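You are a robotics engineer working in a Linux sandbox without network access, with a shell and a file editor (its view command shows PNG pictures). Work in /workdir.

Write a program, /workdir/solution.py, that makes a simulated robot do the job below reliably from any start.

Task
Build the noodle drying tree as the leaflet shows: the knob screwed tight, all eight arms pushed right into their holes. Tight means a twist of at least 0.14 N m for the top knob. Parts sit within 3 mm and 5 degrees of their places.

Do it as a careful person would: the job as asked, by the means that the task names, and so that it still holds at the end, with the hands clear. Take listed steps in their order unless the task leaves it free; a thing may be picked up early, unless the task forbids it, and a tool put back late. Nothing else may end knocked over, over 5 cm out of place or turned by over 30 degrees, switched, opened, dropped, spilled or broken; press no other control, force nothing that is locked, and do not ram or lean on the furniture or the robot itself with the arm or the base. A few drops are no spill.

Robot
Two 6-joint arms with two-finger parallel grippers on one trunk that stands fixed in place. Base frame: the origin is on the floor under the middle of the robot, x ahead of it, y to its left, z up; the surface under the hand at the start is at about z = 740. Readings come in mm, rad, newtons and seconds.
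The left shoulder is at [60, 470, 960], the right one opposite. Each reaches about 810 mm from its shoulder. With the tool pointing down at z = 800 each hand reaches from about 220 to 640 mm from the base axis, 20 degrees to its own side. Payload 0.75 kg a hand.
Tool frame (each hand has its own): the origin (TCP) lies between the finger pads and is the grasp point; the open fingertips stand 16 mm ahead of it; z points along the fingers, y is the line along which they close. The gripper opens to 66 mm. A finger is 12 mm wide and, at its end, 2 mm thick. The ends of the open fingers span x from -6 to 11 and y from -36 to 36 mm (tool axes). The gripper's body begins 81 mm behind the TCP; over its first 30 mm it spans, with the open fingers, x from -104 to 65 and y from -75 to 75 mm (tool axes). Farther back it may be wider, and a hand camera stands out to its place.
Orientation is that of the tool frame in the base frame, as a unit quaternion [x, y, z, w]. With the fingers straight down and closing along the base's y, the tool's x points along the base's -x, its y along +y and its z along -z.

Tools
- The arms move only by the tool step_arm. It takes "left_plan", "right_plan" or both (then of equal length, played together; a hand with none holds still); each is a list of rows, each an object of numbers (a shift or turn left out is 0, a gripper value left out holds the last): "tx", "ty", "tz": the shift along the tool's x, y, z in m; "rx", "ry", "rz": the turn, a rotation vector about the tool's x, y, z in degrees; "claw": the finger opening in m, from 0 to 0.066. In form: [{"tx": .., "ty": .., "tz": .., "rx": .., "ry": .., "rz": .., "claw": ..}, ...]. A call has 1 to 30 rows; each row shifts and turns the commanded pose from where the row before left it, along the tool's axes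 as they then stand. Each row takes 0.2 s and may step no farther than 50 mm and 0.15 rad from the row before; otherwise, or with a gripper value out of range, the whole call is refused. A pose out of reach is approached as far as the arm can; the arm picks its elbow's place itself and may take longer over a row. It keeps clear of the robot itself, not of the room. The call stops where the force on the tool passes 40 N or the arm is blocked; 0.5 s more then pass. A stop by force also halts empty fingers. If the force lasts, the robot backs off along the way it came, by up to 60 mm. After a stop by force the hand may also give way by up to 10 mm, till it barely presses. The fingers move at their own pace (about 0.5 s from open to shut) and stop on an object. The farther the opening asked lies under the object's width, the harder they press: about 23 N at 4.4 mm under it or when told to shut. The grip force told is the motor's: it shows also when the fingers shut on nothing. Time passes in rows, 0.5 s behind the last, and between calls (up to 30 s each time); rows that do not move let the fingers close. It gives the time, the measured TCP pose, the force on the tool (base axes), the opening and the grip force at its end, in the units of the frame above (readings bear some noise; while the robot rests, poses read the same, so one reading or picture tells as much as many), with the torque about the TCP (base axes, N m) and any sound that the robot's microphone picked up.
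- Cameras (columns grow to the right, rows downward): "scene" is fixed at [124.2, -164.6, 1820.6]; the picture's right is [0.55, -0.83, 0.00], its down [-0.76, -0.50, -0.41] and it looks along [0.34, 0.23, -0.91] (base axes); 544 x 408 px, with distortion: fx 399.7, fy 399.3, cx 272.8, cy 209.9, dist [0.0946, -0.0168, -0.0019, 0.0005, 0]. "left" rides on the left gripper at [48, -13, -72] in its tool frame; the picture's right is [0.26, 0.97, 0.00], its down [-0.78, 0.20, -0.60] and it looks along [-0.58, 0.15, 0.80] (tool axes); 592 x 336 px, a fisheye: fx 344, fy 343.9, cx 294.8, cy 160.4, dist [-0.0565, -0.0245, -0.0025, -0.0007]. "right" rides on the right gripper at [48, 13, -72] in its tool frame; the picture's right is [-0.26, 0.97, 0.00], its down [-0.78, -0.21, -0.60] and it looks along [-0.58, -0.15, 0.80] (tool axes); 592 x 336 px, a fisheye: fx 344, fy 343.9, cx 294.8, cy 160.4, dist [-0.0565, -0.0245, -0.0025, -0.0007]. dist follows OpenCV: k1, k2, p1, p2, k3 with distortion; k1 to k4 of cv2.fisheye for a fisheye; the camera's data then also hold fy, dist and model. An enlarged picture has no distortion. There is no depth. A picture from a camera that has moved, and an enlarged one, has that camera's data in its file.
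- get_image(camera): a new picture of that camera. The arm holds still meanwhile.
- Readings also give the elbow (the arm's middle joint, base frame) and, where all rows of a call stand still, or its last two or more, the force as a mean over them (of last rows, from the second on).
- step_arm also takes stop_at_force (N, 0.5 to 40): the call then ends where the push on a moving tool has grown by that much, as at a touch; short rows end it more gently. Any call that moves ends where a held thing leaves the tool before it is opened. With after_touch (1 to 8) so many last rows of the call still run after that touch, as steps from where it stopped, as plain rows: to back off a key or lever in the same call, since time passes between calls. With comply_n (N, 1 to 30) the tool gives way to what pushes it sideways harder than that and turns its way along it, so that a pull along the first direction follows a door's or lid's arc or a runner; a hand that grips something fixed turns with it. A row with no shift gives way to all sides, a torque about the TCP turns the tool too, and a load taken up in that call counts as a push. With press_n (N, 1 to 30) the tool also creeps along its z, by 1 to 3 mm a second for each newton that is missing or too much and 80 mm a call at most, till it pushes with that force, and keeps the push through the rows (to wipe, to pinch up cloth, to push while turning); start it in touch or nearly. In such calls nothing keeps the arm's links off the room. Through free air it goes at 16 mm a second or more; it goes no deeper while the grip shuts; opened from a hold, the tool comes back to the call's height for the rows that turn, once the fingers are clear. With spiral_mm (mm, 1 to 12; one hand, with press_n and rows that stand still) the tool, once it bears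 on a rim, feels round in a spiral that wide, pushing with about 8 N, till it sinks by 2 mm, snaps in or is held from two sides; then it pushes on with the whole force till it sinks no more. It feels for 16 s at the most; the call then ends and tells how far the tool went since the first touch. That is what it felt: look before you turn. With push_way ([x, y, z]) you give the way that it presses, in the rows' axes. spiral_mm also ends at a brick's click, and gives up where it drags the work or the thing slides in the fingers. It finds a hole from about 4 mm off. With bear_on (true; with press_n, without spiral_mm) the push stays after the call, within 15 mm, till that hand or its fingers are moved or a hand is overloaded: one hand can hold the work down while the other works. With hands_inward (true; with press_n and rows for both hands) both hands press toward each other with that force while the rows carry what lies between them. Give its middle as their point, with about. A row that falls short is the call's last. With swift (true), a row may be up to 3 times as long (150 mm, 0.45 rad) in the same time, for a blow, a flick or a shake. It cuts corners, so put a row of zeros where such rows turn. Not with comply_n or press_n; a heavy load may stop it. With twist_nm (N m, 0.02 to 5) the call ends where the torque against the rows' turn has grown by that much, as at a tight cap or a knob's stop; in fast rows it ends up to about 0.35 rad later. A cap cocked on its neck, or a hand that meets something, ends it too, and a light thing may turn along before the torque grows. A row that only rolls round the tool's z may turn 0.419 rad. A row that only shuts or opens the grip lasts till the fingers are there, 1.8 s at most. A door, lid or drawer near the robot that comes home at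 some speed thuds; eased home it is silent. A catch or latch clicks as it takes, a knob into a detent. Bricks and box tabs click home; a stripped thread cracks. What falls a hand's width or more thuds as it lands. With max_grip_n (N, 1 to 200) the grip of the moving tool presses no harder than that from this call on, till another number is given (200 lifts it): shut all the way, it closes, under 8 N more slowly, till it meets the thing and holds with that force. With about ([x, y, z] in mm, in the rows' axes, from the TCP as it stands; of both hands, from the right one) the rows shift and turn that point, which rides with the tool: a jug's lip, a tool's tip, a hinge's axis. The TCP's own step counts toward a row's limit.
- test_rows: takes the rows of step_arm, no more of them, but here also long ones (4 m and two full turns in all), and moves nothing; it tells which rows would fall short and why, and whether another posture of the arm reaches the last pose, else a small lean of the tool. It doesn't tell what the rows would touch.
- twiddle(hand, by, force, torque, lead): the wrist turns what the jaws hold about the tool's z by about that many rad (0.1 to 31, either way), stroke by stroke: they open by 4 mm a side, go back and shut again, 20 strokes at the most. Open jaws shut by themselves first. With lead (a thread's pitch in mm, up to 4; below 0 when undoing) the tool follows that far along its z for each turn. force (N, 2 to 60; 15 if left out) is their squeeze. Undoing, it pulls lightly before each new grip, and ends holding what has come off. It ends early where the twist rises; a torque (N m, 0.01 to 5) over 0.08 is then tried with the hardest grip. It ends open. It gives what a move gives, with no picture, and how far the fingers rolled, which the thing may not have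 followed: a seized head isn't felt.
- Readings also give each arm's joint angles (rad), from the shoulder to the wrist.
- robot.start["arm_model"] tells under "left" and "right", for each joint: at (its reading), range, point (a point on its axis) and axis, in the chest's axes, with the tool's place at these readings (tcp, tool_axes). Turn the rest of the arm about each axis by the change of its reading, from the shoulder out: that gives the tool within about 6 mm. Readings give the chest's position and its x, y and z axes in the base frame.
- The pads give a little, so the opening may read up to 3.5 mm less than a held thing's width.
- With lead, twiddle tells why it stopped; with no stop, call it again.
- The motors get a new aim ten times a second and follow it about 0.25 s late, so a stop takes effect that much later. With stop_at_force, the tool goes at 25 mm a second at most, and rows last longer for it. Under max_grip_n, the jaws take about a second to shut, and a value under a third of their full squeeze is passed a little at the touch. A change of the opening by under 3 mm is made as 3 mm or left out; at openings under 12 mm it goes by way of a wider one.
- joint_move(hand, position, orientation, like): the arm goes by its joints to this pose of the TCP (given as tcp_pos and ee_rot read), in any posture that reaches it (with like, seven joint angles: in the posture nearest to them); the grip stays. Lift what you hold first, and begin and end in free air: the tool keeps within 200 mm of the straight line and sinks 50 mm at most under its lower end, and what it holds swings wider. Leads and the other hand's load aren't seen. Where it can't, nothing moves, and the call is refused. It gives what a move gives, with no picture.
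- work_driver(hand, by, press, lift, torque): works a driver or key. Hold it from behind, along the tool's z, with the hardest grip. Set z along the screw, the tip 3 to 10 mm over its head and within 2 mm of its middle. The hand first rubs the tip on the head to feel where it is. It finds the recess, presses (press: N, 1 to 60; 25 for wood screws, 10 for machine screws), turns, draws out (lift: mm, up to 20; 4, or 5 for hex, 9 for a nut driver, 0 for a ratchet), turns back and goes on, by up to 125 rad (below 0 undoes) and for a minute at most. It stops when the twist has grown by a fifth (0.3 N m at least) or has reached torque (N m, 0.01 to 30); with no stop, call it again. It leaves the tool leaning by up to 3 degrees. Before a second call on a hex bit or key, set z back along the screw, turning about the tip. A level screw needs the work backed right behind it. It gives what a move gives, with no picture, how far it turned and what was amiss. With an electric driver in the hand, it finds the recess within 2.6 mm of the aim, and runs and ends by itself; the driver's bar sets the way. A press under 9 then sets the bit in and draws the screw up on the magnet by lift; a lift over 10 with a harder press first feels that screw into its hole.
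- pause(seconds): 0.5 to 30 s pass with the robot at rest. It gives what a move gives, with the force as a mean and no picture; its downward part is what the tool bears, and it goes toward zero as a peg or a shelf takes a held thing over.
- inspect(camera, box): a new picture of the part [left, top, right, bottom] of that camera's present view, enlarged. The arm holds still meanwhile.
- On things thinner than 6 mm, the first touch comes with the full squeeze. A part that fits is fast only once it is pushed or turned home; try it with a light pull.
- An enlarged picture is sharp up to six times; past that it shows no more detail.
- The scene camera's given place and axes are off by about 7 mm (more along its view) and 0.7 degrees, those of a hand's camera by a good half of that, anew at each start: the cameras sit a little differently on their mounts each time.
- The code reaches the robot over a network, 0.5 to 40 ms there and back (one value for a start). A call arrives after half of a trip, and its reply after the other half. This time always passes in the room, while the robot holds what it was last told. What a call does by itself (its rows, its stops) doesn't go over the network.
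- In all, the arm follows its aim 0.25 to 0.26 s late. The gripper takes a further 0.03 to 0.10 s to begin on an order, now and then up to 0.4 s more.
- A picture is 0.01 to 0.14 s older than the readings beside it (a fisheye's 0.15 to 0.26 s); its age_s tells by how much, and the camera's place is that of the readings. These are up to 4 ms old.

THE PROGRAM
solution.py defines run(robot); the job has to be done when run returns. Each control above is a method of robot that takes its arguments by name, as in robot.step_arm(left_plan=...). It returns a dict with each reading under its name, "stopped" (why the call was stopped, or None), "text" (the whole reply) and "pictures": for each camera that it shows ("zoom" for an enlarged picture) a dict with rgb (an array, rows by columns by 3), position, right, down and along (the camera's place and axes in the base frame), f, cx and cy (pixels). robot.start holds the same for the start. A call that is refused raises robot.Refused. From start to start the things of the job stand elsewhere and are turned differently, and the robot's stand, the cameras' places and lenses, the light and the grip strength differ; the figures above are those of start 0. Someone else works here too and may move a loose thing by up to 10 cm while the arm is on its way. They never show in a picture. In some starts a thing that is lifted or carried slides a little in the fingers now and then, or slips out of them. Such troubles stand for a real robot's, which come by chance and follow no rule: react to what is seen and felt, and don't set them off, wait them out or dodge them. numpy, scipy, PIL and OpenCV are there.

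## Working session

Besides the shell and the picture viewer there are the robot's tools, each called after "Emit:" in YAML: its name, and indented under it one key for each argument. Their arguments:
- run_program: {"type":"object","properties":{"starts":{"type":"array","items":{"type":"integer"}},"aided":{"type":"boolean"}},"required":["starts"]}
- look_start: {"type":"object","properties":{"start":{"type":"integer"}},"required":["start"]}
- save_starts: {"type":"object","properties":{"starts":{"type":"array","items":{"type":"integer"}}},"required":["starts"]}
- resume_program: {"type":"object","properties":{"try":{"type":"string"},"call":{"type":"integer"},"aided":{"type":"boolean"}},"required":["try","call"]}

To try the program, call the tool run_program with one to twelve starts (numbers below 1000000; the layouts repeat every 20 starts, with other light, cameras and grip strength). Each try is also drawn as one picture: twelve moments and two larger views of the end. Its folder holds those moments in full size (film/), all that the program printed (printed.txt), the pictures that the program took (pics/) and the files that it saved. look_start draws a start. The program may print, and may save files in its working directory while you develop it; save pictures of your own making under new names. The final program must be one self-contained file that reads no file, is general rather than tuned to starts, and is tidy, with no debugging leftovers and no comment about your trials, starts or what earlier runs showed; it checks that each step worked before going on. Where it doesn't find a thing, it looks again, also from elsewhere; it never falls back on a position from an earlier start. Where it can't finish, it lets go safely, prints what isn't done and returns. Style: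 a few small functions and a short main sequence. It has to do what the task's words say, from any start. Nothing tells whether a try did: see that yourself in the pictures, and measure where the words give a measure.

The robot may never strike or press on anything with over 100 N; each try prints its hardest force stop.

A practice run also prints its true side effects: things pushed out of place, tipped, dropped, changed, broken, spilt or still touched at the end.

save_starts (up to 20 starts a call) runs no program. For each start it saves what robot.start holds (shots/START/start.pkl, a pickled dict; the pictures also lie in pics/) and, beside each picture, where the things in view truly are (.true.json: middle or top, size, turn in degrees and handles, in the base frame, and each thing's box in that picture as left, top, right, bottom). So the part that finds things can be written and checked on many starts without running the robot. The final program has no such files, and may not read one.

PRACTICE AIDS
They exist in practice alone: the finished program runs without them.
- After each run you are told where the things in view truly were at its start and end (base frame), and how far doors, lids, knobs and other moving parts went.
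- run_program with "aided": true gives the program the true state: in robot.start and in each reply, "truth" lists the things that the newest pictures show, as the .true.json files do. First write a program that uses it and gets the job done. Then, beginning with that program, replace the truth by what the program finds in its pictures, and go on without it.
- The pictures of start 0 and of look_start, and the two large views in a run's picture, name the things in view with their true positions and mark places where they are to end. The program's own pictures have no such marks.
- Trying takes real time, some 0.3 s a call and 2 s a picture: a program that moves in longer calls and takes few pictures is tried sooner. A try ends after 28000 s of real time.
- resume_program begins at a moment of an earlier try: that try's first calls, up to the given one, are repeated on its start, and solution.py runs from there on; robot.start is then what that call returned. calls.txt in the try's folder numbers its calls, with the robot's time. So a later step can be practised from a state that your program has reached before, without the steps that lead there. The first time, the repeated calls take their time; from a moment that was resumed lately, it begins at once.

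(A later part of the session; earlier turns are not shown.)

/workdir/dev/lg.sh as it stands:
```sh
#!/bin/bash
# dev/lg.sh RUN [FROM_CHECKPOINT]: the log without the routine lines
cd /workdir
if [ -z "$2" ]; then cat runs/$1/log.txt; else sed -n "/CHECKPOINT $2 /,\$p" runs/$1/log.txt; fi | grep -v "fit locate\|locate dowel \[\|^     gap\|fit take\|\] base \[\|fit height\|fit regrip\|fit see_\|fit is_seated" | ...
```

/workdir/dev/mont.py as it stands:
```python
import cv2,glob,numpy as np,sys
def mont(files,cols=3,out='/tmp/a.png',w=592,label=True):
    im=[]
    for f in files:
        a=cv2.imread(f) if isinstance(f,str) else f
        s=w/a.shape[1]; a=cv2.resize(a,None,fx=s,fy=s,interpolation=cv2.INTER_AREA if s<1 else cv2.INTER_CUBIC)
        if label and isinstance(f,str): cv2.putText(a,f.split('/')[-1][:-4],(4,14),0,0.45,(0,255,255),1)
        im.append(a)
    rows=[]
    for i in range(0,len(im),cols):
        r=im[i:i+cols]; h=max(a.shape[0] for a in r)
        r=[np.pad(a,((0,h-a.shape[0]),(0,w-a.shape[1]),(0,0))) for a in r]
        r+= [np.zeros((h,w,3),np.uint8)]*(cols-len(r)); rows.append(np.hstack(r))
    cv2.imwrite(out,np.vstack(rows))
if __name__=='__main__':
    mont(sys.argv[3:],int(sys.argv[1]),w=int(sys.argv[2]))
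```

View /tmp/a.png

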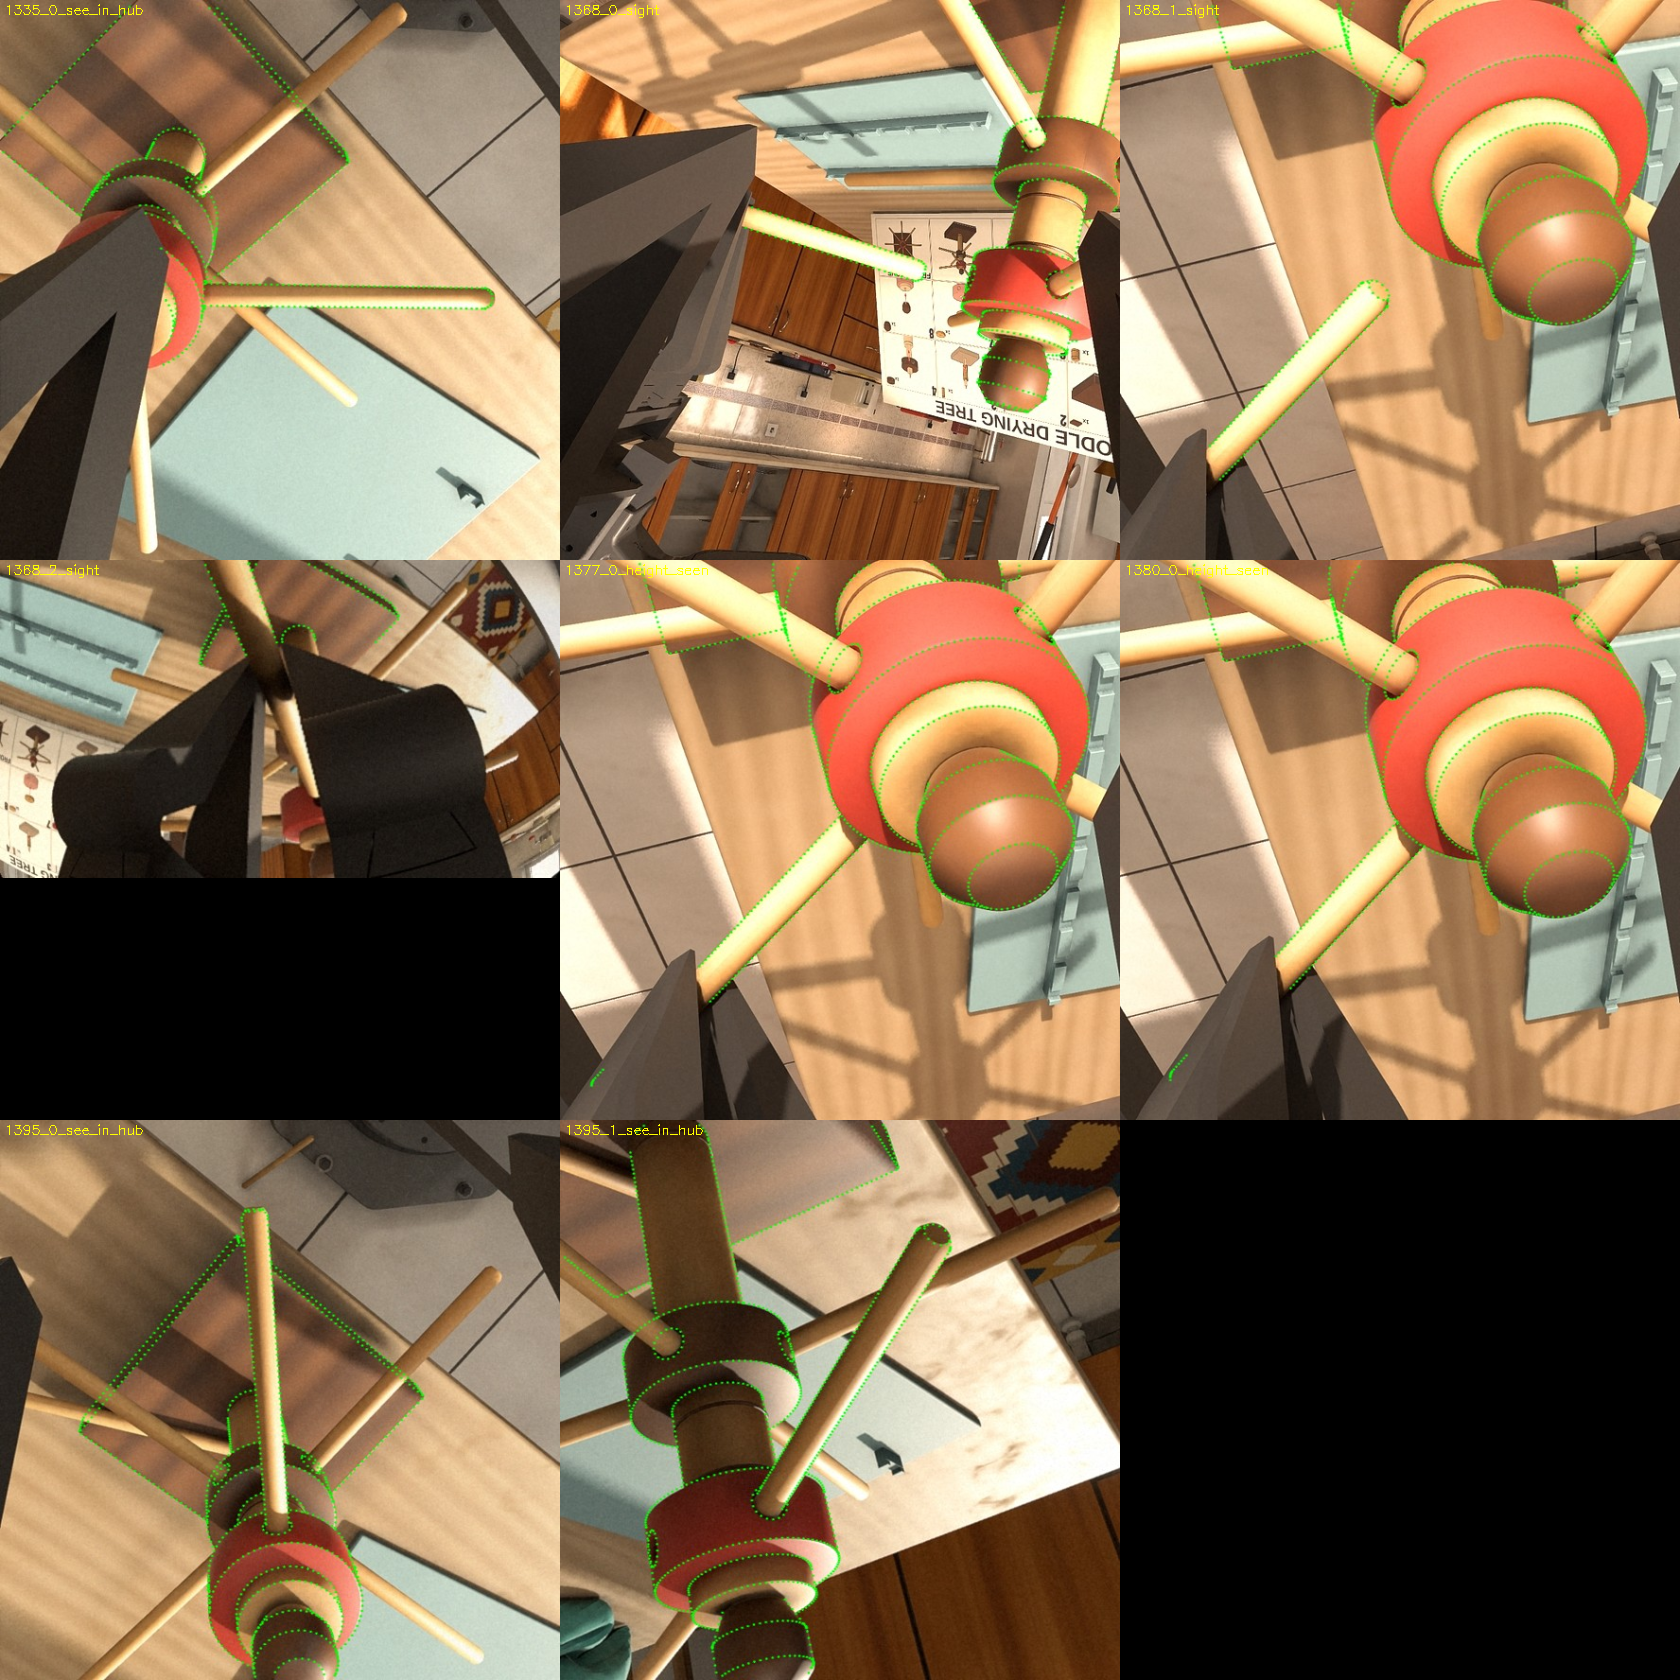

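```bash
cd /workdir; for s in 29 30; do echo == $s; W=400 dev/lg.sh 050_start$s 9 | grep -v "^CHECK\|fit sight" | sed 's/TRUE h \([-0-9.]*\) dz \([-0-9.]*\).*ALL/T \1 ALL/; s/ hub \[.*//' | cut -c1-170 | awk '!/no hand can|counted>mount>fetch>pick$/' | head -75; done
```

```text
== 29
[718 t1273 c69] take dowel right lean 90 h 24 open 25 at [ 395.85 -117.43  762.88]
[754 t1330 c71]   height 17.1 off [ 2.53 -0.78] tilt [-1.15 -0.51] TRUE h 17.2 dz 0.0
[757 t1334 c71]   height 9.1 off [-0.9  -0.09] tilt [0.13 0.06] TRUE h 9.2 dz 1.0
[760 t1338 c71]   height 0.3 off [ 0.34 -0.22] tilt [ 0.09 -0.04] TRUE h -0.3 dz 0.0
[777 t1374 c73] seated dowel True [ 3.02 -1.7   0.16] T -0.3 ALL d15:-0.3
[784 t1390 c74] take dowel right lean 60 h 20 open 25 at [ 397.49 -152.75  763.3 ]
[821 t1455 c76]   height 10.9 off [ 0.  -0.1] tilt [0.59 0.04] TRUE h 9.8 dz -1.0
[824 t1459 c77]   height 2.0 off [0.27 0.19] tilt [ 0.6  -0.01] TRUE h 0.6 dz -1.0
[827 t1462 c77]   height 0.4 off [1.   0.44] tilt [0.44 1.03] TRUE h -0.4 dz 0.0
[842 t1489 c79] seated dowel True [3.17 0.12 1.  ] T 0.9 ALL d-72:0.9 d16:0.3
[846 t1495 c79] take dowel right lean 90 h 24 open 25 at [ 399.26 -187.74  763.57]
[881 t1555 c82]   height 19.3 off [4.53 1.23] tilt [ 0.64 -2.4 ] TRUE h 17.6 dz -1.0
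[884 t1559 c82]   height 10.7 off [-2.42 -0.12] tilt [ 0.28 -0.63] TRUE h 9.8 dz 4.0
[887 t1563 c83]   height 1.7 off [0.14 0.38] tilt [ 0.68 -0.91] TRUE h 0.6 dz 2.0
[890 t1566 c83]   height 1.0 off [1.01 0.36] tilt [ 0.97 -1.87] TRUE h -1.0 dz 3.0
[893 t1569 c83]   height 1.4 off [ 0.26 -0.1 ] tilt [ 1.07 -2.76] TRUE h -0.7 dz 5.0
[896 t1572 c83]   height 1.2 off [-0.02  0.07] tilt [ 0.68 -3.64] TRUE h -0.7 dz 5.0
[899 t1576 c84]   height 1.5 off [-1.22  0.55] tilt [ 0.16 -4.17] TRUE h -1.3 dz 6.0
[917 t1618 c86] seated dowel False [4.12 0.07 2.99] T 2.2 ALL d-73:0.6 d15:0.7 d106:2.2
[917 t1618 c86] take dowel left lean 60 h 35 open 25 at [318.7  103.31 880.7 ]
[945 t1659 c88]   height 0.6 off [1.62 0.95] tilt [ 0.74 -1.67] TRUE h -0.4 dz 1.0
[961 t1687 c90] seated dowel True [4.35 0.51 0.34] T 0.6 ALL d-74:0.3 d15:-0.3 d107:0.6
[967 t1701 c91] take dowel right lean 60 h 7 open 25 at [ 400.98 -222.28  763.74]
[1006 t1772 c95]   height 11.8 off [-0.89 -0.46] tilt [ 0.44 -0.09] TRUE h 11.7 dz 1.0
[1009 t1776 c96]   height 3.2 off [-0.17  0.61] tilt [0.36 0.04] TRUE h 3.2 dz 0.0
[1012 t1779 c96]   height -0.3 off [ 0.46 -0.43] tilt [0.98 0.27] TRUE h -0.3 dz 1.0
[1030 t1819 c98] seated dowel True [ 3.14 -0.37  0.37] T -0.5 ALL d-166:-0.5 d-75:0.7 d13:0.2 d106:0.0
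[1037 t1836 c99] take dowel right lean 60 h 7 open 25 at [ 402.81 -257.51  763.43]
[1075 t1896 c101]   height 13.4 off [-0.29 -0.54] tilt [-0.    0.04] TRUE h 13.0 dz 0.0
[1078 t1899 c102]   height 7.3 off [0.14 0.77] tilt [ 0.23 -0.1 ] TRUE h 7.2 dz -1.0
[1081 t1903 c102]   height -0.3 off [-0.36  0.04] tilt [ 0.11 -0.03] TRUE h -0.0 dz 0.0
[1096 t1930 c104] seated dowel True [ 2.66 -0.53  0.98] T 0.9 ALL d-165:-0.3 d-74:0.0 d14:-0.7 d106:0.3 r-30:0.9
[1100 t1936 c105] take dowel right lean 55 h 28 open 25 at [ 404.3  -292.91  764.02]
[1120 t1974 c106] take dowel left lean 60 h 27 open 25 at [ 451.03   -0.77 1028.41]
[1163 t2050 c110]   height 9.6 off [-0.06 -0.05] tilt [-0.02  0.22] TRUE h 9.4 dz 0.0
[1166 t2054 c110]   height 0.5 off [-0.67  0.01] tilt [-0.02  0.21] TRUE h 0.9 dz 0.0
[1181 t2080 c112] seated dowel True [ 3.6  -0.69  0.74] T 0.9 ALL d-165:-0.3 d-74:0.0 d14:-0.7 d106:0.3 r-28:3.9 r60:0.9
[1187 t2094 c113] take dowel right lean 60 h 20 open 25 at [ 406.2  -327.91  763.53]
[1223 t2154 c115]   height 10.5 off [-0.19 -0.22] tilt [0.18 0.13] TRUE h 8.8 dz 0.0
[1226 t2158 c115]   height 1.1 off [-0.53  0.03] tilt [0.21 0.11] TRUE h -0.1 dz 1.0
[1229 t2161 c116]   height 0.1 off [ 0.78 -0.23] tilt [0.74 1.24] TRUE h -1.0 dz 1.0
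[1245 t2188 c117] seated dowel True [3.45 0.85 0.5 ] T 0.4 ALL d-165:-1.2 d-74:0.3 d14:0.5 d106:0.0 r-119:0.4 r-29:3.5 r60:-0.0
[1249 t2195 c118] take dowel right lean 75 h 26 open 25 at [ 407.89 -362.75  763.12]
[1285 t2257 c121]   height 18.3 off [ 3.62 -0.12] tilt [ 1.66 -1.14] TRUE h 17.0 dz 0.0
[1288 t2261 c121]   height 8.1 off [-0.46 -0.15] tilt [ 0.37 -0.4 ] TRUE h 7.1 dz 2.0
[1291 t2265 c122]   height 1.3 off [2.46 1.21] tilt [ 1.24 -0.63] TRUE h -0.1 dz 0.0
[1294 t2268 c122]   height 0.6 off [1.47 0.88] tilt [ 2.  -1.1] TRUE h -0.1 dz 2.0
[1311 t2308 c124] seated dowel True [3.29 1.67 0.44] T -1.0 ALL d-165:-0.3 d-74:0.0 d14:-0.5 d106:0.3 r-119:1.7 r-29:4.8 r59:0.5 r151:-1.0
[1319 t2320 c126] seated dowel True [3.32 1.91 0.45] T -1.0 ALL d-165:-0.3 d-74:0.0 d14:-0.5 d106:0.3 r-119:1.7 r-29:4.8 r59:0.5 r151:-1.0
[1330 t2344 c128] seated dowel True [4.03 0.99 0.72] T 1.7 ALL d-165:-0.3 d-74:0.0 d14:-0.5 d106:0.3 r-119:1.7 r-29:4.8 r59:0.5 r151:-1.0
[1340 t2366 c130] seated dowel False [ 3.43 -0.13  2.02] T 0.5 ALL d-165:-0.3 d-74:0.0 d14:-0.5 d106:0.3 r-119:1.7 r-29:4.8 r59:0.5 r151:-1.0
[1340 t2366 c130] take dowel left lean 60 h 42 open 25 at [384.92  95.39 944.46]
[1368 t2416 c133]   height -0.2 off [ 2.62 -0.04] tilt [0.03 0.1 ] TRUE h -0.0 dz -2.0
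[1383 t2442 c134] seated dowel True [ 3.29 -0.65  0.38] T -0.4 ALL d-165:-0.3 d-74:0.3 d14:-0.5 d106:0.3 r-119:1.7 r-30:5.3 r59:-0.4 r151:-0.5
[1394 t2465 c136] seated dowel False [4.81 0.73 6.68] T 5.3 ALL d-165:-0.3 d-74:0.3 d14:-0.5 d106:0.3 r-119:1.7 r-30:5.3 r59:-0.4 r151:-0.5
[1394 t2465 c136] take dowel right lean 60 h 42 open 25 at [418.96 -18.48 943.38]
[1420 t2508 c138]   height 2.9 off [0.68 1.21] tilt [-0.91  0.2 ] TRUE h 2.2 dz 0.0
[1423 t2512 c138]   height -0.1 off [ 0.23 -0.24] tilt [-1.22  0.49] TRUE h -0.9 dz 1.0
[1439 t2540 c140] seated dowel False [ 6.66 -0.12  8.7 ] T 6.7 ALL d-165:-1.2 d-74:0.3 d13:0.2 d106:0.0 r-30:6.7 r61:5.7
[1439 t2540 c141] take dowel right lean 60 h 42 open 25 at [419.58 -20.66 941.56]
[1464 t2582 c143]   height 0.4 off [-0.89  1.84] tilt [0.27 0.09] TRUE h 2.1 dz 0.0
[1479 t2608 c144] seated dowel False [ 3.47 -0.26  3.31] T 1.6 ALL d-164:0.0 d-74:0.3 d14:-0.5 d106:0.3 r-28:1.6 r65:7.5
[1479 t2608 c145] take dowel right lean 60 h 42 open 25 at [416.46 -16.07 944.7 ]
[1506 t2653 c147]   height 1.8 off [2.04 0.88] tilt [-0.6  -0.14] TRUE h 1.7 dz -1.0
[1509 t2657 c147]   height 0.0 off [2.01 0.11] tilt [-0.98  0.16] TRUE h 0.9 dz 0.0
[1525 t2685 c149] seated dowel True [3.01 0.2  0.77] T -0.9 ALL d-164:-1.0 d-74:0.3 d14:0.5 d106:0.0 r-30:-0.9
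[1536 t2708 c151] seated dowel True [2.91 0.14 0.17] T -1.0 ALL d-164:-1.0 d-74:0.3 d14:0.5 d106:0.0 r-30:-0.9
[1544 t2720 c153] seated dowel True [4.08 0.68 0.4 ] T 0.0 ALL d-164:-1.0 d-74:0.3 d14:0.5 d106:0.0 r-30:-0.9
[1554 t2741 c155] seated dowel True [4.1  1.08 0.65] T 0.3 ALL d-164:-1.0 d-74:0.3 d14:0.5 d106:0.0 r-30:-0.9
[1565 t2765 c156] seated dowel True [ 3.46 -1.84  0.65] T 0.5 ALL d-164:-1.0 d-74:0.3 d14:0.5 d106:0.0 r-30:-0.9
Trying again: the dowel or the tree is not seen where it should be.
     at counted>mount>is_seated>see_in_hub>measure>measure
[1577 t2783 c158] sweep [271.45  63.98 740.  ]
Stopped: it did not work out in many tries. Not done: last check of the arms.
== 30
[657 t1205 c67] take dowel left lean 60 h 46 open 25 at [ 453.55 -137.68  763.1 ]
Trying again: the fingers did not close on the dowel.
     at counted>mount>fetch>pick>take
[687 t1271 c70] take dowel right lean 55 h 31 open 25 at [ 452.25 -139.01  763.07]
[705 t1303 c71] take dowel left lean 60 h 27 open 25 at [ 472.38   -0.59 1027.71]
[746 t1380 c73]   height 10.7 off [-0.35  0.26] tilt [-0.07 -0.18] TRUE h 10.5 dz 0.0
[749 t1384 c74]   height 3.3 off [-0.5  -0.09] tilt [ 0.06 -0.14] TRUE h 2.5 dz 0.0
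[752 t1387 c74]   height -0.3 off [0.69 0.27] tilt [-0.51 -1.02] TRUE h -0.2 dz 1.0
[767 t1414 c75] seated dowel True [ 3.09 -0.5   0.43] T -0.2 ALL d39:-0.2
[773 t1429 c76] take dowel right lean 75 h 17 open 25 at [ 453.28 -172.96  763.53]
[812 t1496 c79]   height 9.9 off [ 0.67 -0.25] tilt [ 0.01 -0.1 ] TRUE h 9.7 dz -1.0
[815 t1500 c79]   height 1.5 off [ 0.9 -0.4] tilt [ 0.04 -0.03] TRUE h 1.9 dz -1.0
[818 t1504 c79]   height 0.5 off [-0.51 -0.68] tilt [-0.59  1.39] TRUE h 1.1 dz 2.0
[837 t1548 c81] seated dowel True [ 2.84 -0.28 -0.25] T 0.3 ALL d-50:0.3 d40:0.3
[844 t1566 c82] take dowel right lean 75 h 26 open 25 at [ 455.4  -207.6   763.47]
[882 t1630 c85]   height 15.2 off [0.2  0.16] tilt [ 0.61 -0.69] TRUE h 13.0 dz 2.0
[885 t1633 c85]   height 9.1 off [-0.75  1.74] tilt [ 0.18 -0.12] TRUE h 7.4 dz 2.0
[888 t1637 c86]   height 1.0 off [ 0.92 -0.06] tilt [ 0.52 -0.24] TRUE h -0.2 dz 0.0
[891 t1640 c86]   height 1.4 off [1.69 0.45] tilt [ 1.68 -1.  ] TRUE h -0.3 dz 2.0
[894 t1644 c86]   height 1.4 off [0.06 0.4 ] tilt [ 2.17 -1.03] TRUE h -0.3 dz 4.0
[897 t1647 c86]   height 1.4 off [ 0.35 -0.  ] tilt [ 2.29 -1.54] TRUE h -1.1 dz 4.0
[900 t1650 c87]   height 1.4 off [-0.25 -0.39] tilt [ 2.42 -1.31] TRUE h -0.3 dz 4.0
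[917 t1690 c89] seated dowel True [ 3.39 -0.35  0.61] T 0.3 ALL d-50:-1.1 d42:-0.5 d130:0.3
[924 t1706 c90] take dowel right lean 75 h 17 open 25 at [ 457.25 -242.67  763.54]
[968 t1777 c93]   height 14.0 off [3.8  1.76] tilt [1.08 1.48] TRUE h 10.8 dz -1.0
[971 t1781 c93]   height 6.1 off [-1.08  0.72] tilt [0.28 0.27] TRUE h 6.6 dz 2.0
[974 t1784 c93]   height -0.7 off [2.29 0.74] tilt [0.71 1.2 ] TRUE h -0.4 dz 0.0
[992 t1823 c95] seated dowel True [ 2.94  0.01 -0.1 ] T 0.3 ALL d-140:0.3 d-50:-0.3 d41:-0.4 d130:-0.3
[1000 t1841 c96] take dowel right lean 90 h 24 open 25 at [ 459.2  -275.79  763.49]
[1041 t1903 c98]   height 15.9 off [ 2.08 -1.67] tilt [-1.76  0.47] TRUE h 15.5 dz 0.0
[1044 t1908 c99]   height 5.8 off [-1.65 -0.07] tilt [-0.09  0.13] TRUE h 5.1 dz 1.0
[1047 t1911 c99]   height -0.9 off [1.08 0.76] tilt [-1.1   0.21] TRUE h -0.8 dz 0.0
[1064 t1949 c101] seated dowel True [3.08 0.7  0.37] T -0.9 ALL d-139:-0.4 d-49:-0.4 d41:0.2 d130:-0.3 r-3:-0.9
[1071 t1965 c102] take dowel right lean 55 h 20 open 25 at [ 460.96 -310.6   763.3 ]
[1091 t2004 c104] take dowel left lean 60 h 27 open 25 at [ 470.69    0.06 1028.43]
[1140 t2087 c106]   height 9.6 off [-1.38  0.3 ] tilt [-0.01  0.19] TRUE h 9.2 dz 0.0
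[1143 t2091 c106]   height 0.8 off [-1.29  0.72] tilt [0.07 0.12] TRUE h 1.2 dz 0.0
[1146 t2094 c107]   height -0.5 off [ 0.39 -0.28] tilt [ 0.34 -0.67] TRUE h -0.8 dz 0.0
[1161 t2122 c108] seated dowel True [ 3.38 -0.94  0.44] T -0.8 ALL d-139:-0.4 d-49:-0.4 d41:0.2 d130:-0.3 r-3:0.1 r86:-0.8
[1167 t2136 c109] take dowel right lean 60 h 20 open 25 at [ 462.59 -347.24  763.24]
[1210 t2208 c112]   height 10.4 off [0.37 0.87] tilt [-0.14  0.13] TRUE h 10.1 dz 0.0
[1213 t2211 c112]   height 1.5 off [-0.32  0.73] tilt [-0.19  0.14] TRUE h 1.1 dz 1.0
[1216 t2215 c112]   height -0.2 off [1.9  0.37] tilt [0.24 1.41] TRUE h 0.2 dz 0.0
[1232 t2242 c114] seated dowel True [ 3.49 -1.54  1.15] T 0.2 ALL d-139:-0.4 d-50:-1.1 d42:-0.5 d130:0.3 r-94:0.2 r-3:0.1 r87:0.2
[1236 t2249 c114] take dowel right lean 75 h 26 open 25 at [ 464.43 -382.09  763.1 ]
[1273 t2313 c117]   height 14.5 off [1.19 0.18] tilt [1.15 0.14] TRUE h 14.1 dz 1.0
[1276 t2317 c118]   height 3.9 off [-1.07 -0.19] tilt [ 0.04 -0.08] TRUE h 3.1 dz 1.0
[1279 t2320 c118]   height 0.6 off [1.54 0.3 ] tilt [ 1.15 -0.2 ] TRUE h 0.1 dz 0.0
[1296 t2358 c120] seated dowel True [ 3.29 -0.19  1.15] T 0.1 ALL d-139:0.2 d-49:-0.4 d42:-0.5 d130:0.3 r-93:2.1 r-2:1.1 r87:2.1 r177:0.1
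[1304 t2371 c122] seated dowel True [ 3.26 -0.35  1.11] T 0.1 ALL d-139:0.2 d-49:-0.4 d42:-0.5 d130:0.3 r-93:2.1 r-2:1.1 r87:2.1 r177:0.1
[1316 t2395 c124] seated dowel True [ 4.17 -0.17  1.62] T 2.1 ALL d-139:0.2 d-49:-0.4 d42:-0.5 d130:0.3 r-93:2.1 r-2:1.1 r87:2.1 r177:0.1
[1326 t2417 c125] seated dowel True [ 4.54 -1.11 -0.09] T 2.1 ALL d-139:0.2 d-49:-0.4 d42:-0.5 d130:0.3 r-93:2.1 r-2:1.1 r87:2.1 r177:0.1
[1334 t2430 c127] seated dowel False [3.1  0.16 2.11] T 1.1 ALL d-139:0.2 d-49:-0.4 d42:-0.5 d130:0.3 r-93:2.1 r-2:1.1 r87:2.1 r177:0.1
[1334 t2430 c127] take dowel left lean 75 h 26 open 25 at [445.78  67.59 944.77]
[1365 t2478 c130]   height -0.5 off [ 0.52 -0.28] tilt [-0.62  0.57] TRUE h -0.9 dz 0.0
[1380 t2503 c131] seated dowel True [2.75 0.4  0.6 ] T 0.1 ALL d-139:0.2 d-49:-0.4 d42:-0.5 d130:0.3 r-93:2.1 r-2:0.1 r87:3.1 r177:1.1
[1388 t2516 c133] seated dowel True [ 3.05  0.18 -0.09] T 0.2 ALL d-139:0.2 d-49:-0.4 d42:-0.5 d130:0.3 r-93:2.1 r-2:0.1 r87:3.1 r177:1.1
[1396 t2528 c134] seated dowel True [ 3.39 -1.72  0.78] T 0.3 ALL d-139:0.2 d-49:-0.4 d42:-0.5 d130:0.3 r-93:2.1 r-2:0.1 r87:3.1 r177:1.1
[1404 t2542 c136] seated dowel True [ 3.22 -1.11 -0.07] T -0.4 ALL d-139:0.2 d-49:-0.4 d42:-0.5 d130:0.3 r-93:2.1 r-2:0.1 r87:3.1 r177:1.1
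[1412 t2554 c138] seated dowel True [3.32 0.28 1.17] T -0.5 ALL d-139:0.2 d-49:-0.4 d42:-0.5 d130:0.3 r-93:2.1 r-2:0.1 r87:3.1 r177:1.1
[1420 t2567 c139] seated dowel True [3.36 0.3  1.86] T 1.1 ALL d-139:0.2 d-49:-0.4 d42:-0.5 d130:0.3 r-93:2.1 r-2:0.1 r87:3.1 r177:1.1
[1430 t2589 c141] seated dowel False [ 3.83 -0.81  3.6 ] T 2.1 ALL d-139:0.2 d-49:-0.4 d42:-0.5 d130:0.3 r-93:2.1 r-2:0.1 r87:3.1 r177:1.1
[1430 t2589 c142] take dowel right lean 60 h 35 open 25 at [357.65 -11.69 944.71]
[1458 t2634 c144]   height 0.9 off [0.75 0.48] tilt [0.03 0.84] TRUE h -0.8 dz 0.0
[1461 t2638 c144]   height 1.0 off [0.83 0.27] tilt [-0.03  1.89] TRUE h 0.2 dz 2.0
[1464 t2641 c145]   height 1.0 off [ 0.76 -0.05] tilt [0.23 2.79] TRUE h -0.8 dz 3.0
[1467 t2645 c145]   height 0.9 off [0.33 0.49] tilt [0.36 3.34] TRUE h -0.8 dz 4.0
[1470 t2648 c146]   height 0.9 off [0.62 0.37] tilt [0.57 3.92] TRUE h -0.8 dz 5.0
[1473 t2651 c146]   height 1.2 off [1.22 0.76] tilt [0.64 4.61] TRUE h 0.2 dz 5.0
[1476 t2655 c146]   height 1.0 off [2.   1.12] tilt [0.67 5.14] TRUE h 0.1 dz 5.0
[1492 t2686 c148] seated dowel True [ 3.4  -1.    0.78] T -0.7 ALL d-141:0.5 d-47:0.1 d43:0.1 d130:0.3 r-95:-0.7 r-5:0.3 r84:2.5 r174:1.5
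[1502 t2708 c151] seated dowel False [ 3.69 -2.9   3.23] T 2.5 ALL d-141:0.5 d-47:0.1 d43:0.1 d130:0.3 r-95:-0.7 r-5:0.3 r84:2.5 r174:1.5
[1502 t2708 c151] take dowel left lean 60 h 42 open 25 at [372.38 157.06 944.28]
[1530 t2755 c153]   height -0.3 off [-0.32 -0.38] tilt [ 0.3  -0.01] TRUE h 0.3 dz 0.0
[1545 t2783 c154] seated dowel True [ 4.53 -0.46  0.39] T 1.4 ALL d-141:-0.2 d-47:-0.6 d43:0.8 d130:1.1 r-93:3.1 r-5:3.4 r84:1.4 r175:2.4
```

```bash
cd /workdir; W=400 dev/lg.sh 050_start25 13 | grep -v "^CHECK" | sed 's/TRUE h \([-0-9.]*\) dz \([-0-9.]*\).*ALL/T \1 ALL/; s/ hub \[.*//' | cut -c1-170 | head -50; echo; awk '$1>=618' runs/050_start31/moves.txt | cut -c1-170; grep "fit " runs/050_start31/log.txt | tail -4; ls runs/050_start31/dbg | tail -6; ls runs/050_start23/dbg
```

```text
[1063 t1932 c118] take dowel right lean 90 h 24 open 25 at [ 514.29 -356.83  763.01]
       fit sight base 0.83 d [-1.64 -0.23  0.44] [-0.   -0.   -0.05] | dowel 0.91 d [-0.93  0.32 -0.03] [ 0.07 -0.24  0.33]
[1101 t1992 c120]   height 9.3 off [0.09 1.06] tilt [0.43 0.23] TRUE h 17.7 dz -1.0
[1104 t1996 c121]   height 5.6 off [-0.03  2.09] tilt [-0.04 -0.  ] TRUE h 18.4 dz -1.0
[1107 t2000 c121]   height 0.8 off [-1.58  0.24] tilt [ 0.26 -0.56] TRUE h 17.9 dz 1.0
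[1110 t2004 c121]   height 1.0 off [-1.63 -0.79] tilt [ 0.54 -0.78] TRUE h 18.7 dz 1.0
[1113 t2008 c122]   height 0.3 off [-0.1  -1.41] tilt [ 0.35 -0.78] TRUE h 18.9 dz 0.0
Trying again: the dowel or the tree is not seen where it should be.
     at counted>mount>is_seated>see_in_hub>measure>measure
[1136 t2045 c124] take dowel right lean 90 h 24 open 25 at [ 515.79 -391.83  762.66]
       fit sight base 0.82 d [-1.58 -0.08 -0.02] [-0.    0.    0.01] | dowel 0.88 d [-1.37  0.21  0.16] [ 0.07 -0.25  0.23]
[1174 t2104 c126]   height 18.4 off [4.3  0.31] tilt [-1.83 -0.7 ] TRUE h 18.0 dz -1.0
[1177 t2108 c126]   height 18.4 off [ 2.74 -0.65] tilt [-2.94 -1.1 ] TRUE h 17.7 dz 1.0
[1180 t2112 c127]   height 18.3 off [ 1.9  -0.36] tilt [-3.63 -1.41] TRUE h 18.7 dz 3.0
Trying again: the dowel did not go in.
     at counted>mount>seat_part>push_in>back_out
       fit sight base 0.83 d [-1.76 -0.49 -0.5 ] [ 0.   -0.   -0.04] | dowel 0.89 d [-0.39  0.17 -0.44] [-0.1   0.52 -0.47]
[1214 t2177 c129]   height 18.1 off [ 3.29 -0.05] tilt [-1.94 -0.74] TRUE h 18.0 dz -1.0
[1217 t2180 c129]   height 18.4 off [ 2.12 -0.07] tilt [-2.74 -1.28] TRUE h 18.0 dz 1.0
[1220 t2184 c130]   height 18.5 off [1.08 0.02] tilt [-3.29 -1.59] TRUE h 17.7 dz 3.0
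Trying again: the dowel did not go in.
     at counted>mount>seat_part>push_in>back_out
       fit sight base 0.81 d [-2.   -0.09  0.16] [ 0.    0.   -0.05] | dowel 0.89 d [-0.77  1.04 -0.93] [ 0.28 -0.92 -2.4 ]
[1256 t2251 c132]   height 18.2 off [ 3.91 -0.57] tilt [-2.24 -0.88] TRUE h 18.0 dz 0.0
[1259 t2255 c133]   height 18.6 off [ 2.74 -0.63] tilt [-3.19 -1.31] TRUE h 18.0 dz 1.0
[1262 t2259 c133]   height 18.7 off [ 1.91 -0.41] tilt [-3.91 -1.7 ] TRUE h 17.7 dz 4.0
Trying again: the dowel did not go in.
     at counted>mount>seat_part>push_in>back_out
[1269 t2274 c133] put down dowel
Trying again: no place to put the dowel down.
     at counted>mount>give_up_grip>set_aside>put_down
[1273 t2277 c133] put down dowel
Trying again: no place to put the dowel down.
     at counted>mount>give_up_grip>set_aside>put_down
[1277 t2280 c134] put down dowel
Trying again: no place to put the dowel down.
     at counted>mount>give_up_grip>set_aside>put_down
[1281 t2284 c134] put down dowel
Trying again: no place to put the dowel down.
     at counted>mount>give_up_grip>set_aside>put_down
[1285 t2288 c134] put down dowel
Trying again: no place to put the dowel down.
     at counted>mount>give_up_grip>set_aside>put_down
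[1289 t2291 c134] put down dowel
Trying again: no place to put the dowel down.
     at counted>mount>give_up_grip>set_aside>put_down
[1293 t2295 c134] put down dowel
Trying again: no place to put the dowel down.
     at counted>mount>give_up_grip>set_aside>put_down
[1297 t2298 c135] put down dowel

621 l enter>close_in>settle len 4.7 miss [-0.3 -2.   4. ] 0.6 dq [ 0.15 -0.04 -0.69 -0.03  0.09  0.2 ] F [-0.4 -0.9  1. ] gap 28.8
622 l enter>close_in>settle len 4.5 miss [ 0.6  0.3 -1.6] 0.0 dq [-0.08 -0.02  0.35  0.02 -0.31 -0.03] F [  7.4 -11.7   5.3] gap 28.8
623 l seat_part>enter>glide len 1.7 miss [-0.5  1.3 -3.1] 0.6 dq [-0.02  0.14  0.36 -0.04  0.13 -0.04] F [ 6.2 -8.2 -2.9] gap 28.8
624 l enter>close_in>settle len 1.5 miss [ 0.1 -0.3  1.3] 0.1 dq [ 0.03  0.04 -0.31 -0.04  0.19  0.01] F [-7.6  9.6 -6.9] gap 28.8
625 l enter>close_in>settle len 7.5 miss [ 0.4 -0.1  2.5] 0.6 dq [-0.05 -0.47  0.33  0.06 -0.45 -0.12] F [  6.4 -10.7   7.6] gap 28.8
628 r seat_part>park>travel len 596.7 miss [ 1.4 -0.8  0.8] 0.1 dq [-0.08  0.35 -0.41  0.02  0.12  0.02] F [ 6.  -3.7  1.7] gap 65.9
630 l roll -2.60 -> -2.60 None moved [-0.1 -0.1  2.4] F [-7.4 12.3 -4.9] M [-0.01  0.16  0.09]
631 l set_gap 46 -> 45.8 moved [ 0.3 -0.8 -1.4] F [-7.1 10.2 -6.9]
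632 l roll 2.60 -> 2.58 None moved [-0.6 -0.5  0.9] F [-4.8  8.4 -4.8] M [-0.17 -0.09 -0.02]
635 l screw_down>regrip>settle len 4.0 miss [ 0.3 -0.2 -0.4] 0.1 dq [-0.02  0.01  0.06  0.01 -0.15 -0.03] F [ 5.5 -7.4  1.8] gap 45.8
637 l set_gap 0 -> 28.5 moved [ 0.3 -0.3  1.2] F [-8.  13.3 -1.2]
639 l roll -2.60 -> -2.60 None moved [ 0.4 -0.6 -2.5] F [ 5.9 -9.4  5.6] M [0.49 0.05 0.01]
640 l set_gap 46 -> 46.1 moved [ 0.   0.  -0.1] F [ 1.5 -2.7  0.1]
641 l roll 2.60 -> 2.57 None moved [-1.   0.8 -4.2] F [-3.6  4.2 -3.6] M [ 0.02 -0.11 -0.03]
       fit take knob 0.67 d [ 0.36  0.36 -0.06] [ 0.01 -0.02 -0.  ]
       fit sight base 0.56 d [ 0.08 -0.11 -0.56] [-0.   -0.   -0.77] | knob 0.44 d [ 0.44  0.09 -0.18] [ 0. -0. -0.]
       fit regrip knob 0.58 d [-1.74  0.78 -0.98] [-0.05 -0.07 -0.02]
       fit regrip knob 0.20 d [-0.53  0.63 -1.25] [-0.08  0.11 -0.05]
0595_0_take.jpg
0620_0_sight.jpg
0620_1_sight.jpg
0620_2_sight.jpg
0634_0_regrip.jpg
0643_0_regrip.jpg
0109_0_locate.jpg
0114_0_take.jpg
0141_0_sight.jpg
0141_1_sight.jpg
0141_2_sight.jpg
0158_0_locate_base.jpg
0178_0_sight.jpg
0178_1_sight.jpg
0178_2_sight.jpg
0194_0_locate_base.jpg
0214_0_sight.jpg
0214_1_sight.jpg
0214_2_sight.jpg
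0231_0_locate_base.jpg
0235_0_locate_base.jpg
0239_0_locate_base.jpg
0243_0_locate_base.jpg
0247_0_locate_base.jpg
0251_0_locate_base.jpg
0255_0_locate_base.jpg
0259_0_locate_base.jpg
0263_0_locate_base.jpg
0267_0_locate_base.jpg
0271_0_locate_base.jpg
0275_0_locate_base.jpg
0279_0_locate_base.jpg
```

```bash
cd /workdir/runs; python3 /workdir/dev/mont.py 3 600 050_start23/dbg/0141_* 050_start23/dbg/0178_[01]* 050_start31/dbg/0643* 050_start25/dbg/1092_[01]* 050_start25/dbg/1107*; ls 050_start25/dbg | grep -A3 1092; awk '$1>=1088 && $1<=1120' 050_start25/moves.txt | cut -c1-170; awk '$1>=141 && $1<=156' 050_start23/moves.txt | cut -c1-170
```

```text
1092_0_sight.jpg
1092_1_sight.jpg
1092_2_sight.jpg
1101_0_height_seen.jpg
1104_0_height_seen.jpg
1107_0_height_seen.jpg
1088 l sight>watch>travel len 104.8 miss [-0.2 -0.1 -0.8] 0.4 dq [-0.01  0.33 -0.46  0.09  0.48  0.12] F [-6.1  7.8 -2.1] gap 65.5
1093 r enter>close_in>settle len 1.7 miss [ 0.1 -0.5 -1.6] 0.5 dq [-0.03 -0.09  0.23  0.42 -0.16 -0.17] F [-11.9  -5.5  -4. ] gap 7.8
1094 r enter>close_in>settle len 1.5 miss [ 1.5 -0.5  3.6] 0.4 dq [ 0.05  0.04 -0.92  0.47  0.3  -0.62] F [-17.2  -6.9  -1.8] gap 7.8
1095 r seat_part>enter>glide len 14.3 miss [ 2.1  0.4 -1.4] 0.1 dq [ 0.09  0.76 -1.12 -0.02  0.33 -0.3 ] F [27.  11.7 -1.8] gap 7.8
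1096 r enter>close_in>settle len 3.8 miss [ 0.5 -0.7  0.2] 0.2 dq [ 0.08  0.01 -0.08  0.03  0.08  0.16] F [-4.4 -0.6 -1.7] gap 7.8
1097 r enter>close_in>settle len 0.9 miss [ 0.2 -0.5  0.3] 0.2 dq [ 0.07 -0.06  0.09 -0.07  0.02  0.23] F [10.2  3.8  0.3] gap 7.8
1098 r enter>close_in>settle len 7.9 miss [ 0.2  0.1 -2.6] 0.3 dq [-0.04  0.09  0.23  0.09 -0.31  0.46] F [12.1  5.2 -3.8] gap 7.8
1099 r seat_part>push_in>glide len 6.1 miss [ 0.5  0.5 -0.6] 0.3 dq [ 0.02  0.32 -0.4  -0.12  0.19  0.2 ] F [24.8 11.9 -2.1] gap 7.8
1102 r seat_part>push_in>glide len 9.2 miss [3.5 0.7 0.7] 0.5 dq [ 0.13  0.56 -1.04 -0.13  0.09 -0.  ] F [25.  10.8 -2.2] gap 7.8
1105 r seat_part>push_in>glide len 9.2 miss [ 4.2 -0.1  1.3] 0.9 dq [ 0.19  0.12 -0.34 -0.3  -0.54  0.21] F [24.9 11.7 -2.1] gap 7.8
1108 r seat_part>push_in>glide len 4.5 miss [ 5.3 -0.6  1.9] 1.0 dq [ 0.3   0.18 -0.48 -0.42 -0.49 -0.  ] F [-14.2  -5.8   0.3] gap 7.8
1111 r seat_part>push_in>glide len 5.3 miss [ 3.7 -0.6  0.3] 1.0 dq [ 0.15  0.03 -0.23  0.12 -0.59 -0.68] F [-12.6  -6.    1.1] gap 7.8
1116 l seat_part>park>travel len 603.9 miss [ 2.2  1.  -1. ] 0.5 dq [ 0.11  0.68 -0.33  0.05 -0.09 -0.28] F [ 5.5  4.2 -0.1] gap 65.5
1118 r set_gap 36 -> 35.9 moved [-0.4  0.5 -0. ] F [9.7 3.5 0.7]
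1119 r seat_part>let_go>glide len 45.0 miss [ 1.   0.7 -2.3] 0.3 dq [-0.08  0.4  -0.46  0.32 -0.05 -0.23] F [17.1  7.9 -3.3] gap 35.9
142 l enter>close_in>settle len 3.0 miss [ 0.  -1.6  0.2] 0.3 dq [ 0.08  0.07 -0.4   0.51  0.18 -0.27] F [  5.5 -10.4 -10.1] gap 13.0
143 l enter>close_in>settle len 1.2 miss [-0.2  0.4 -0.5] 0.4 dq [-0.01 -0.04 -0.03  0.39  0.16 -0.03] F [ 0.  -0.2 -3.1] gap 13.0
144 l seat_part>enter>glide len 1.5 miss [ 0.5  0.3 -0.3] 0.2 dq [-0.08  0.07  0.05 -0.31 -0.04  0.14] F [ 1.8 -3.2  4.9] gap 13.0
145 l enter>close_in>settle len 1.4 miss [0.4 1.  0.4] 0.3 dq [-0.03 -0.02  0.09 -0.07 -0.25 -0.09] F [-2.   2.9 -1.6] gap 13.0
146 l enter>close_in>settle len 1.1 miss [-0.2  0.  -0.3] 0.3 dq [ 0.01 -0.03  0.01  0.14  0.13  0.16] F [-0.3 -0.4 -3.6] gap 13.0
147 l enter>close_in>settle len 7.2 miss [ 0.4 -0.1  1.4] 0.1 dq [-0.07 -0.2   0.04 -0.08  0.14 -0.12] F [-1.9  5.5  6.1] gap 13.0
148 l seat_part>enter>glide len 7.1 miss [ 1.8 -1.   6.7] 0.8 dq [-0.05 -0.53 -0.18 -0.05 -0.34 -0.14] F [-6.5 10.6 12.4] gap 13.0
149 l seat_part>enter>wiggle len 8.0 miss [ 2.6 -0.3  6.4] 0.9 dq [-0.23 -0.55 -0.04 -0.44 -0.21  0.35] F [-0.6  4.9  7. ] gap 13.0
150 l enter>back_out>glide len 11.9 miss [ -2.4   2.5 -10.4] 1.2 dq [-0.04  0.75  0.46 -0.09  0.54  1.25] F [  8.6 -14.  -18.6] gap 13.0
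152 l locate_base>park>travel len 106.5 miss [-0.9  0.  -3.7] 0.2 dq [ 0.11  0.32  0.21 -0.72 -0.31  0.86] F [ 0.  -3.4 -6.5] gap 13.0
154 l locate_base>park>travel len 349.4 miss [ 1.1 -1.5 -0.9] 0.4 dq [ 0.45  0.37 -0.24 -0.36  0.11  0.56] F [ 5.3 -0.5 -3.7] gap 13.0
156 r locate_base>watch>travel len 134.7 miss [ 1.5 -0.1 -0.7] 0.2 dq [ 0.13  0.27 -0.34  0.02  0.12 -0.03] F [-11.6 -16.2  -3.4] gap 65.9
```

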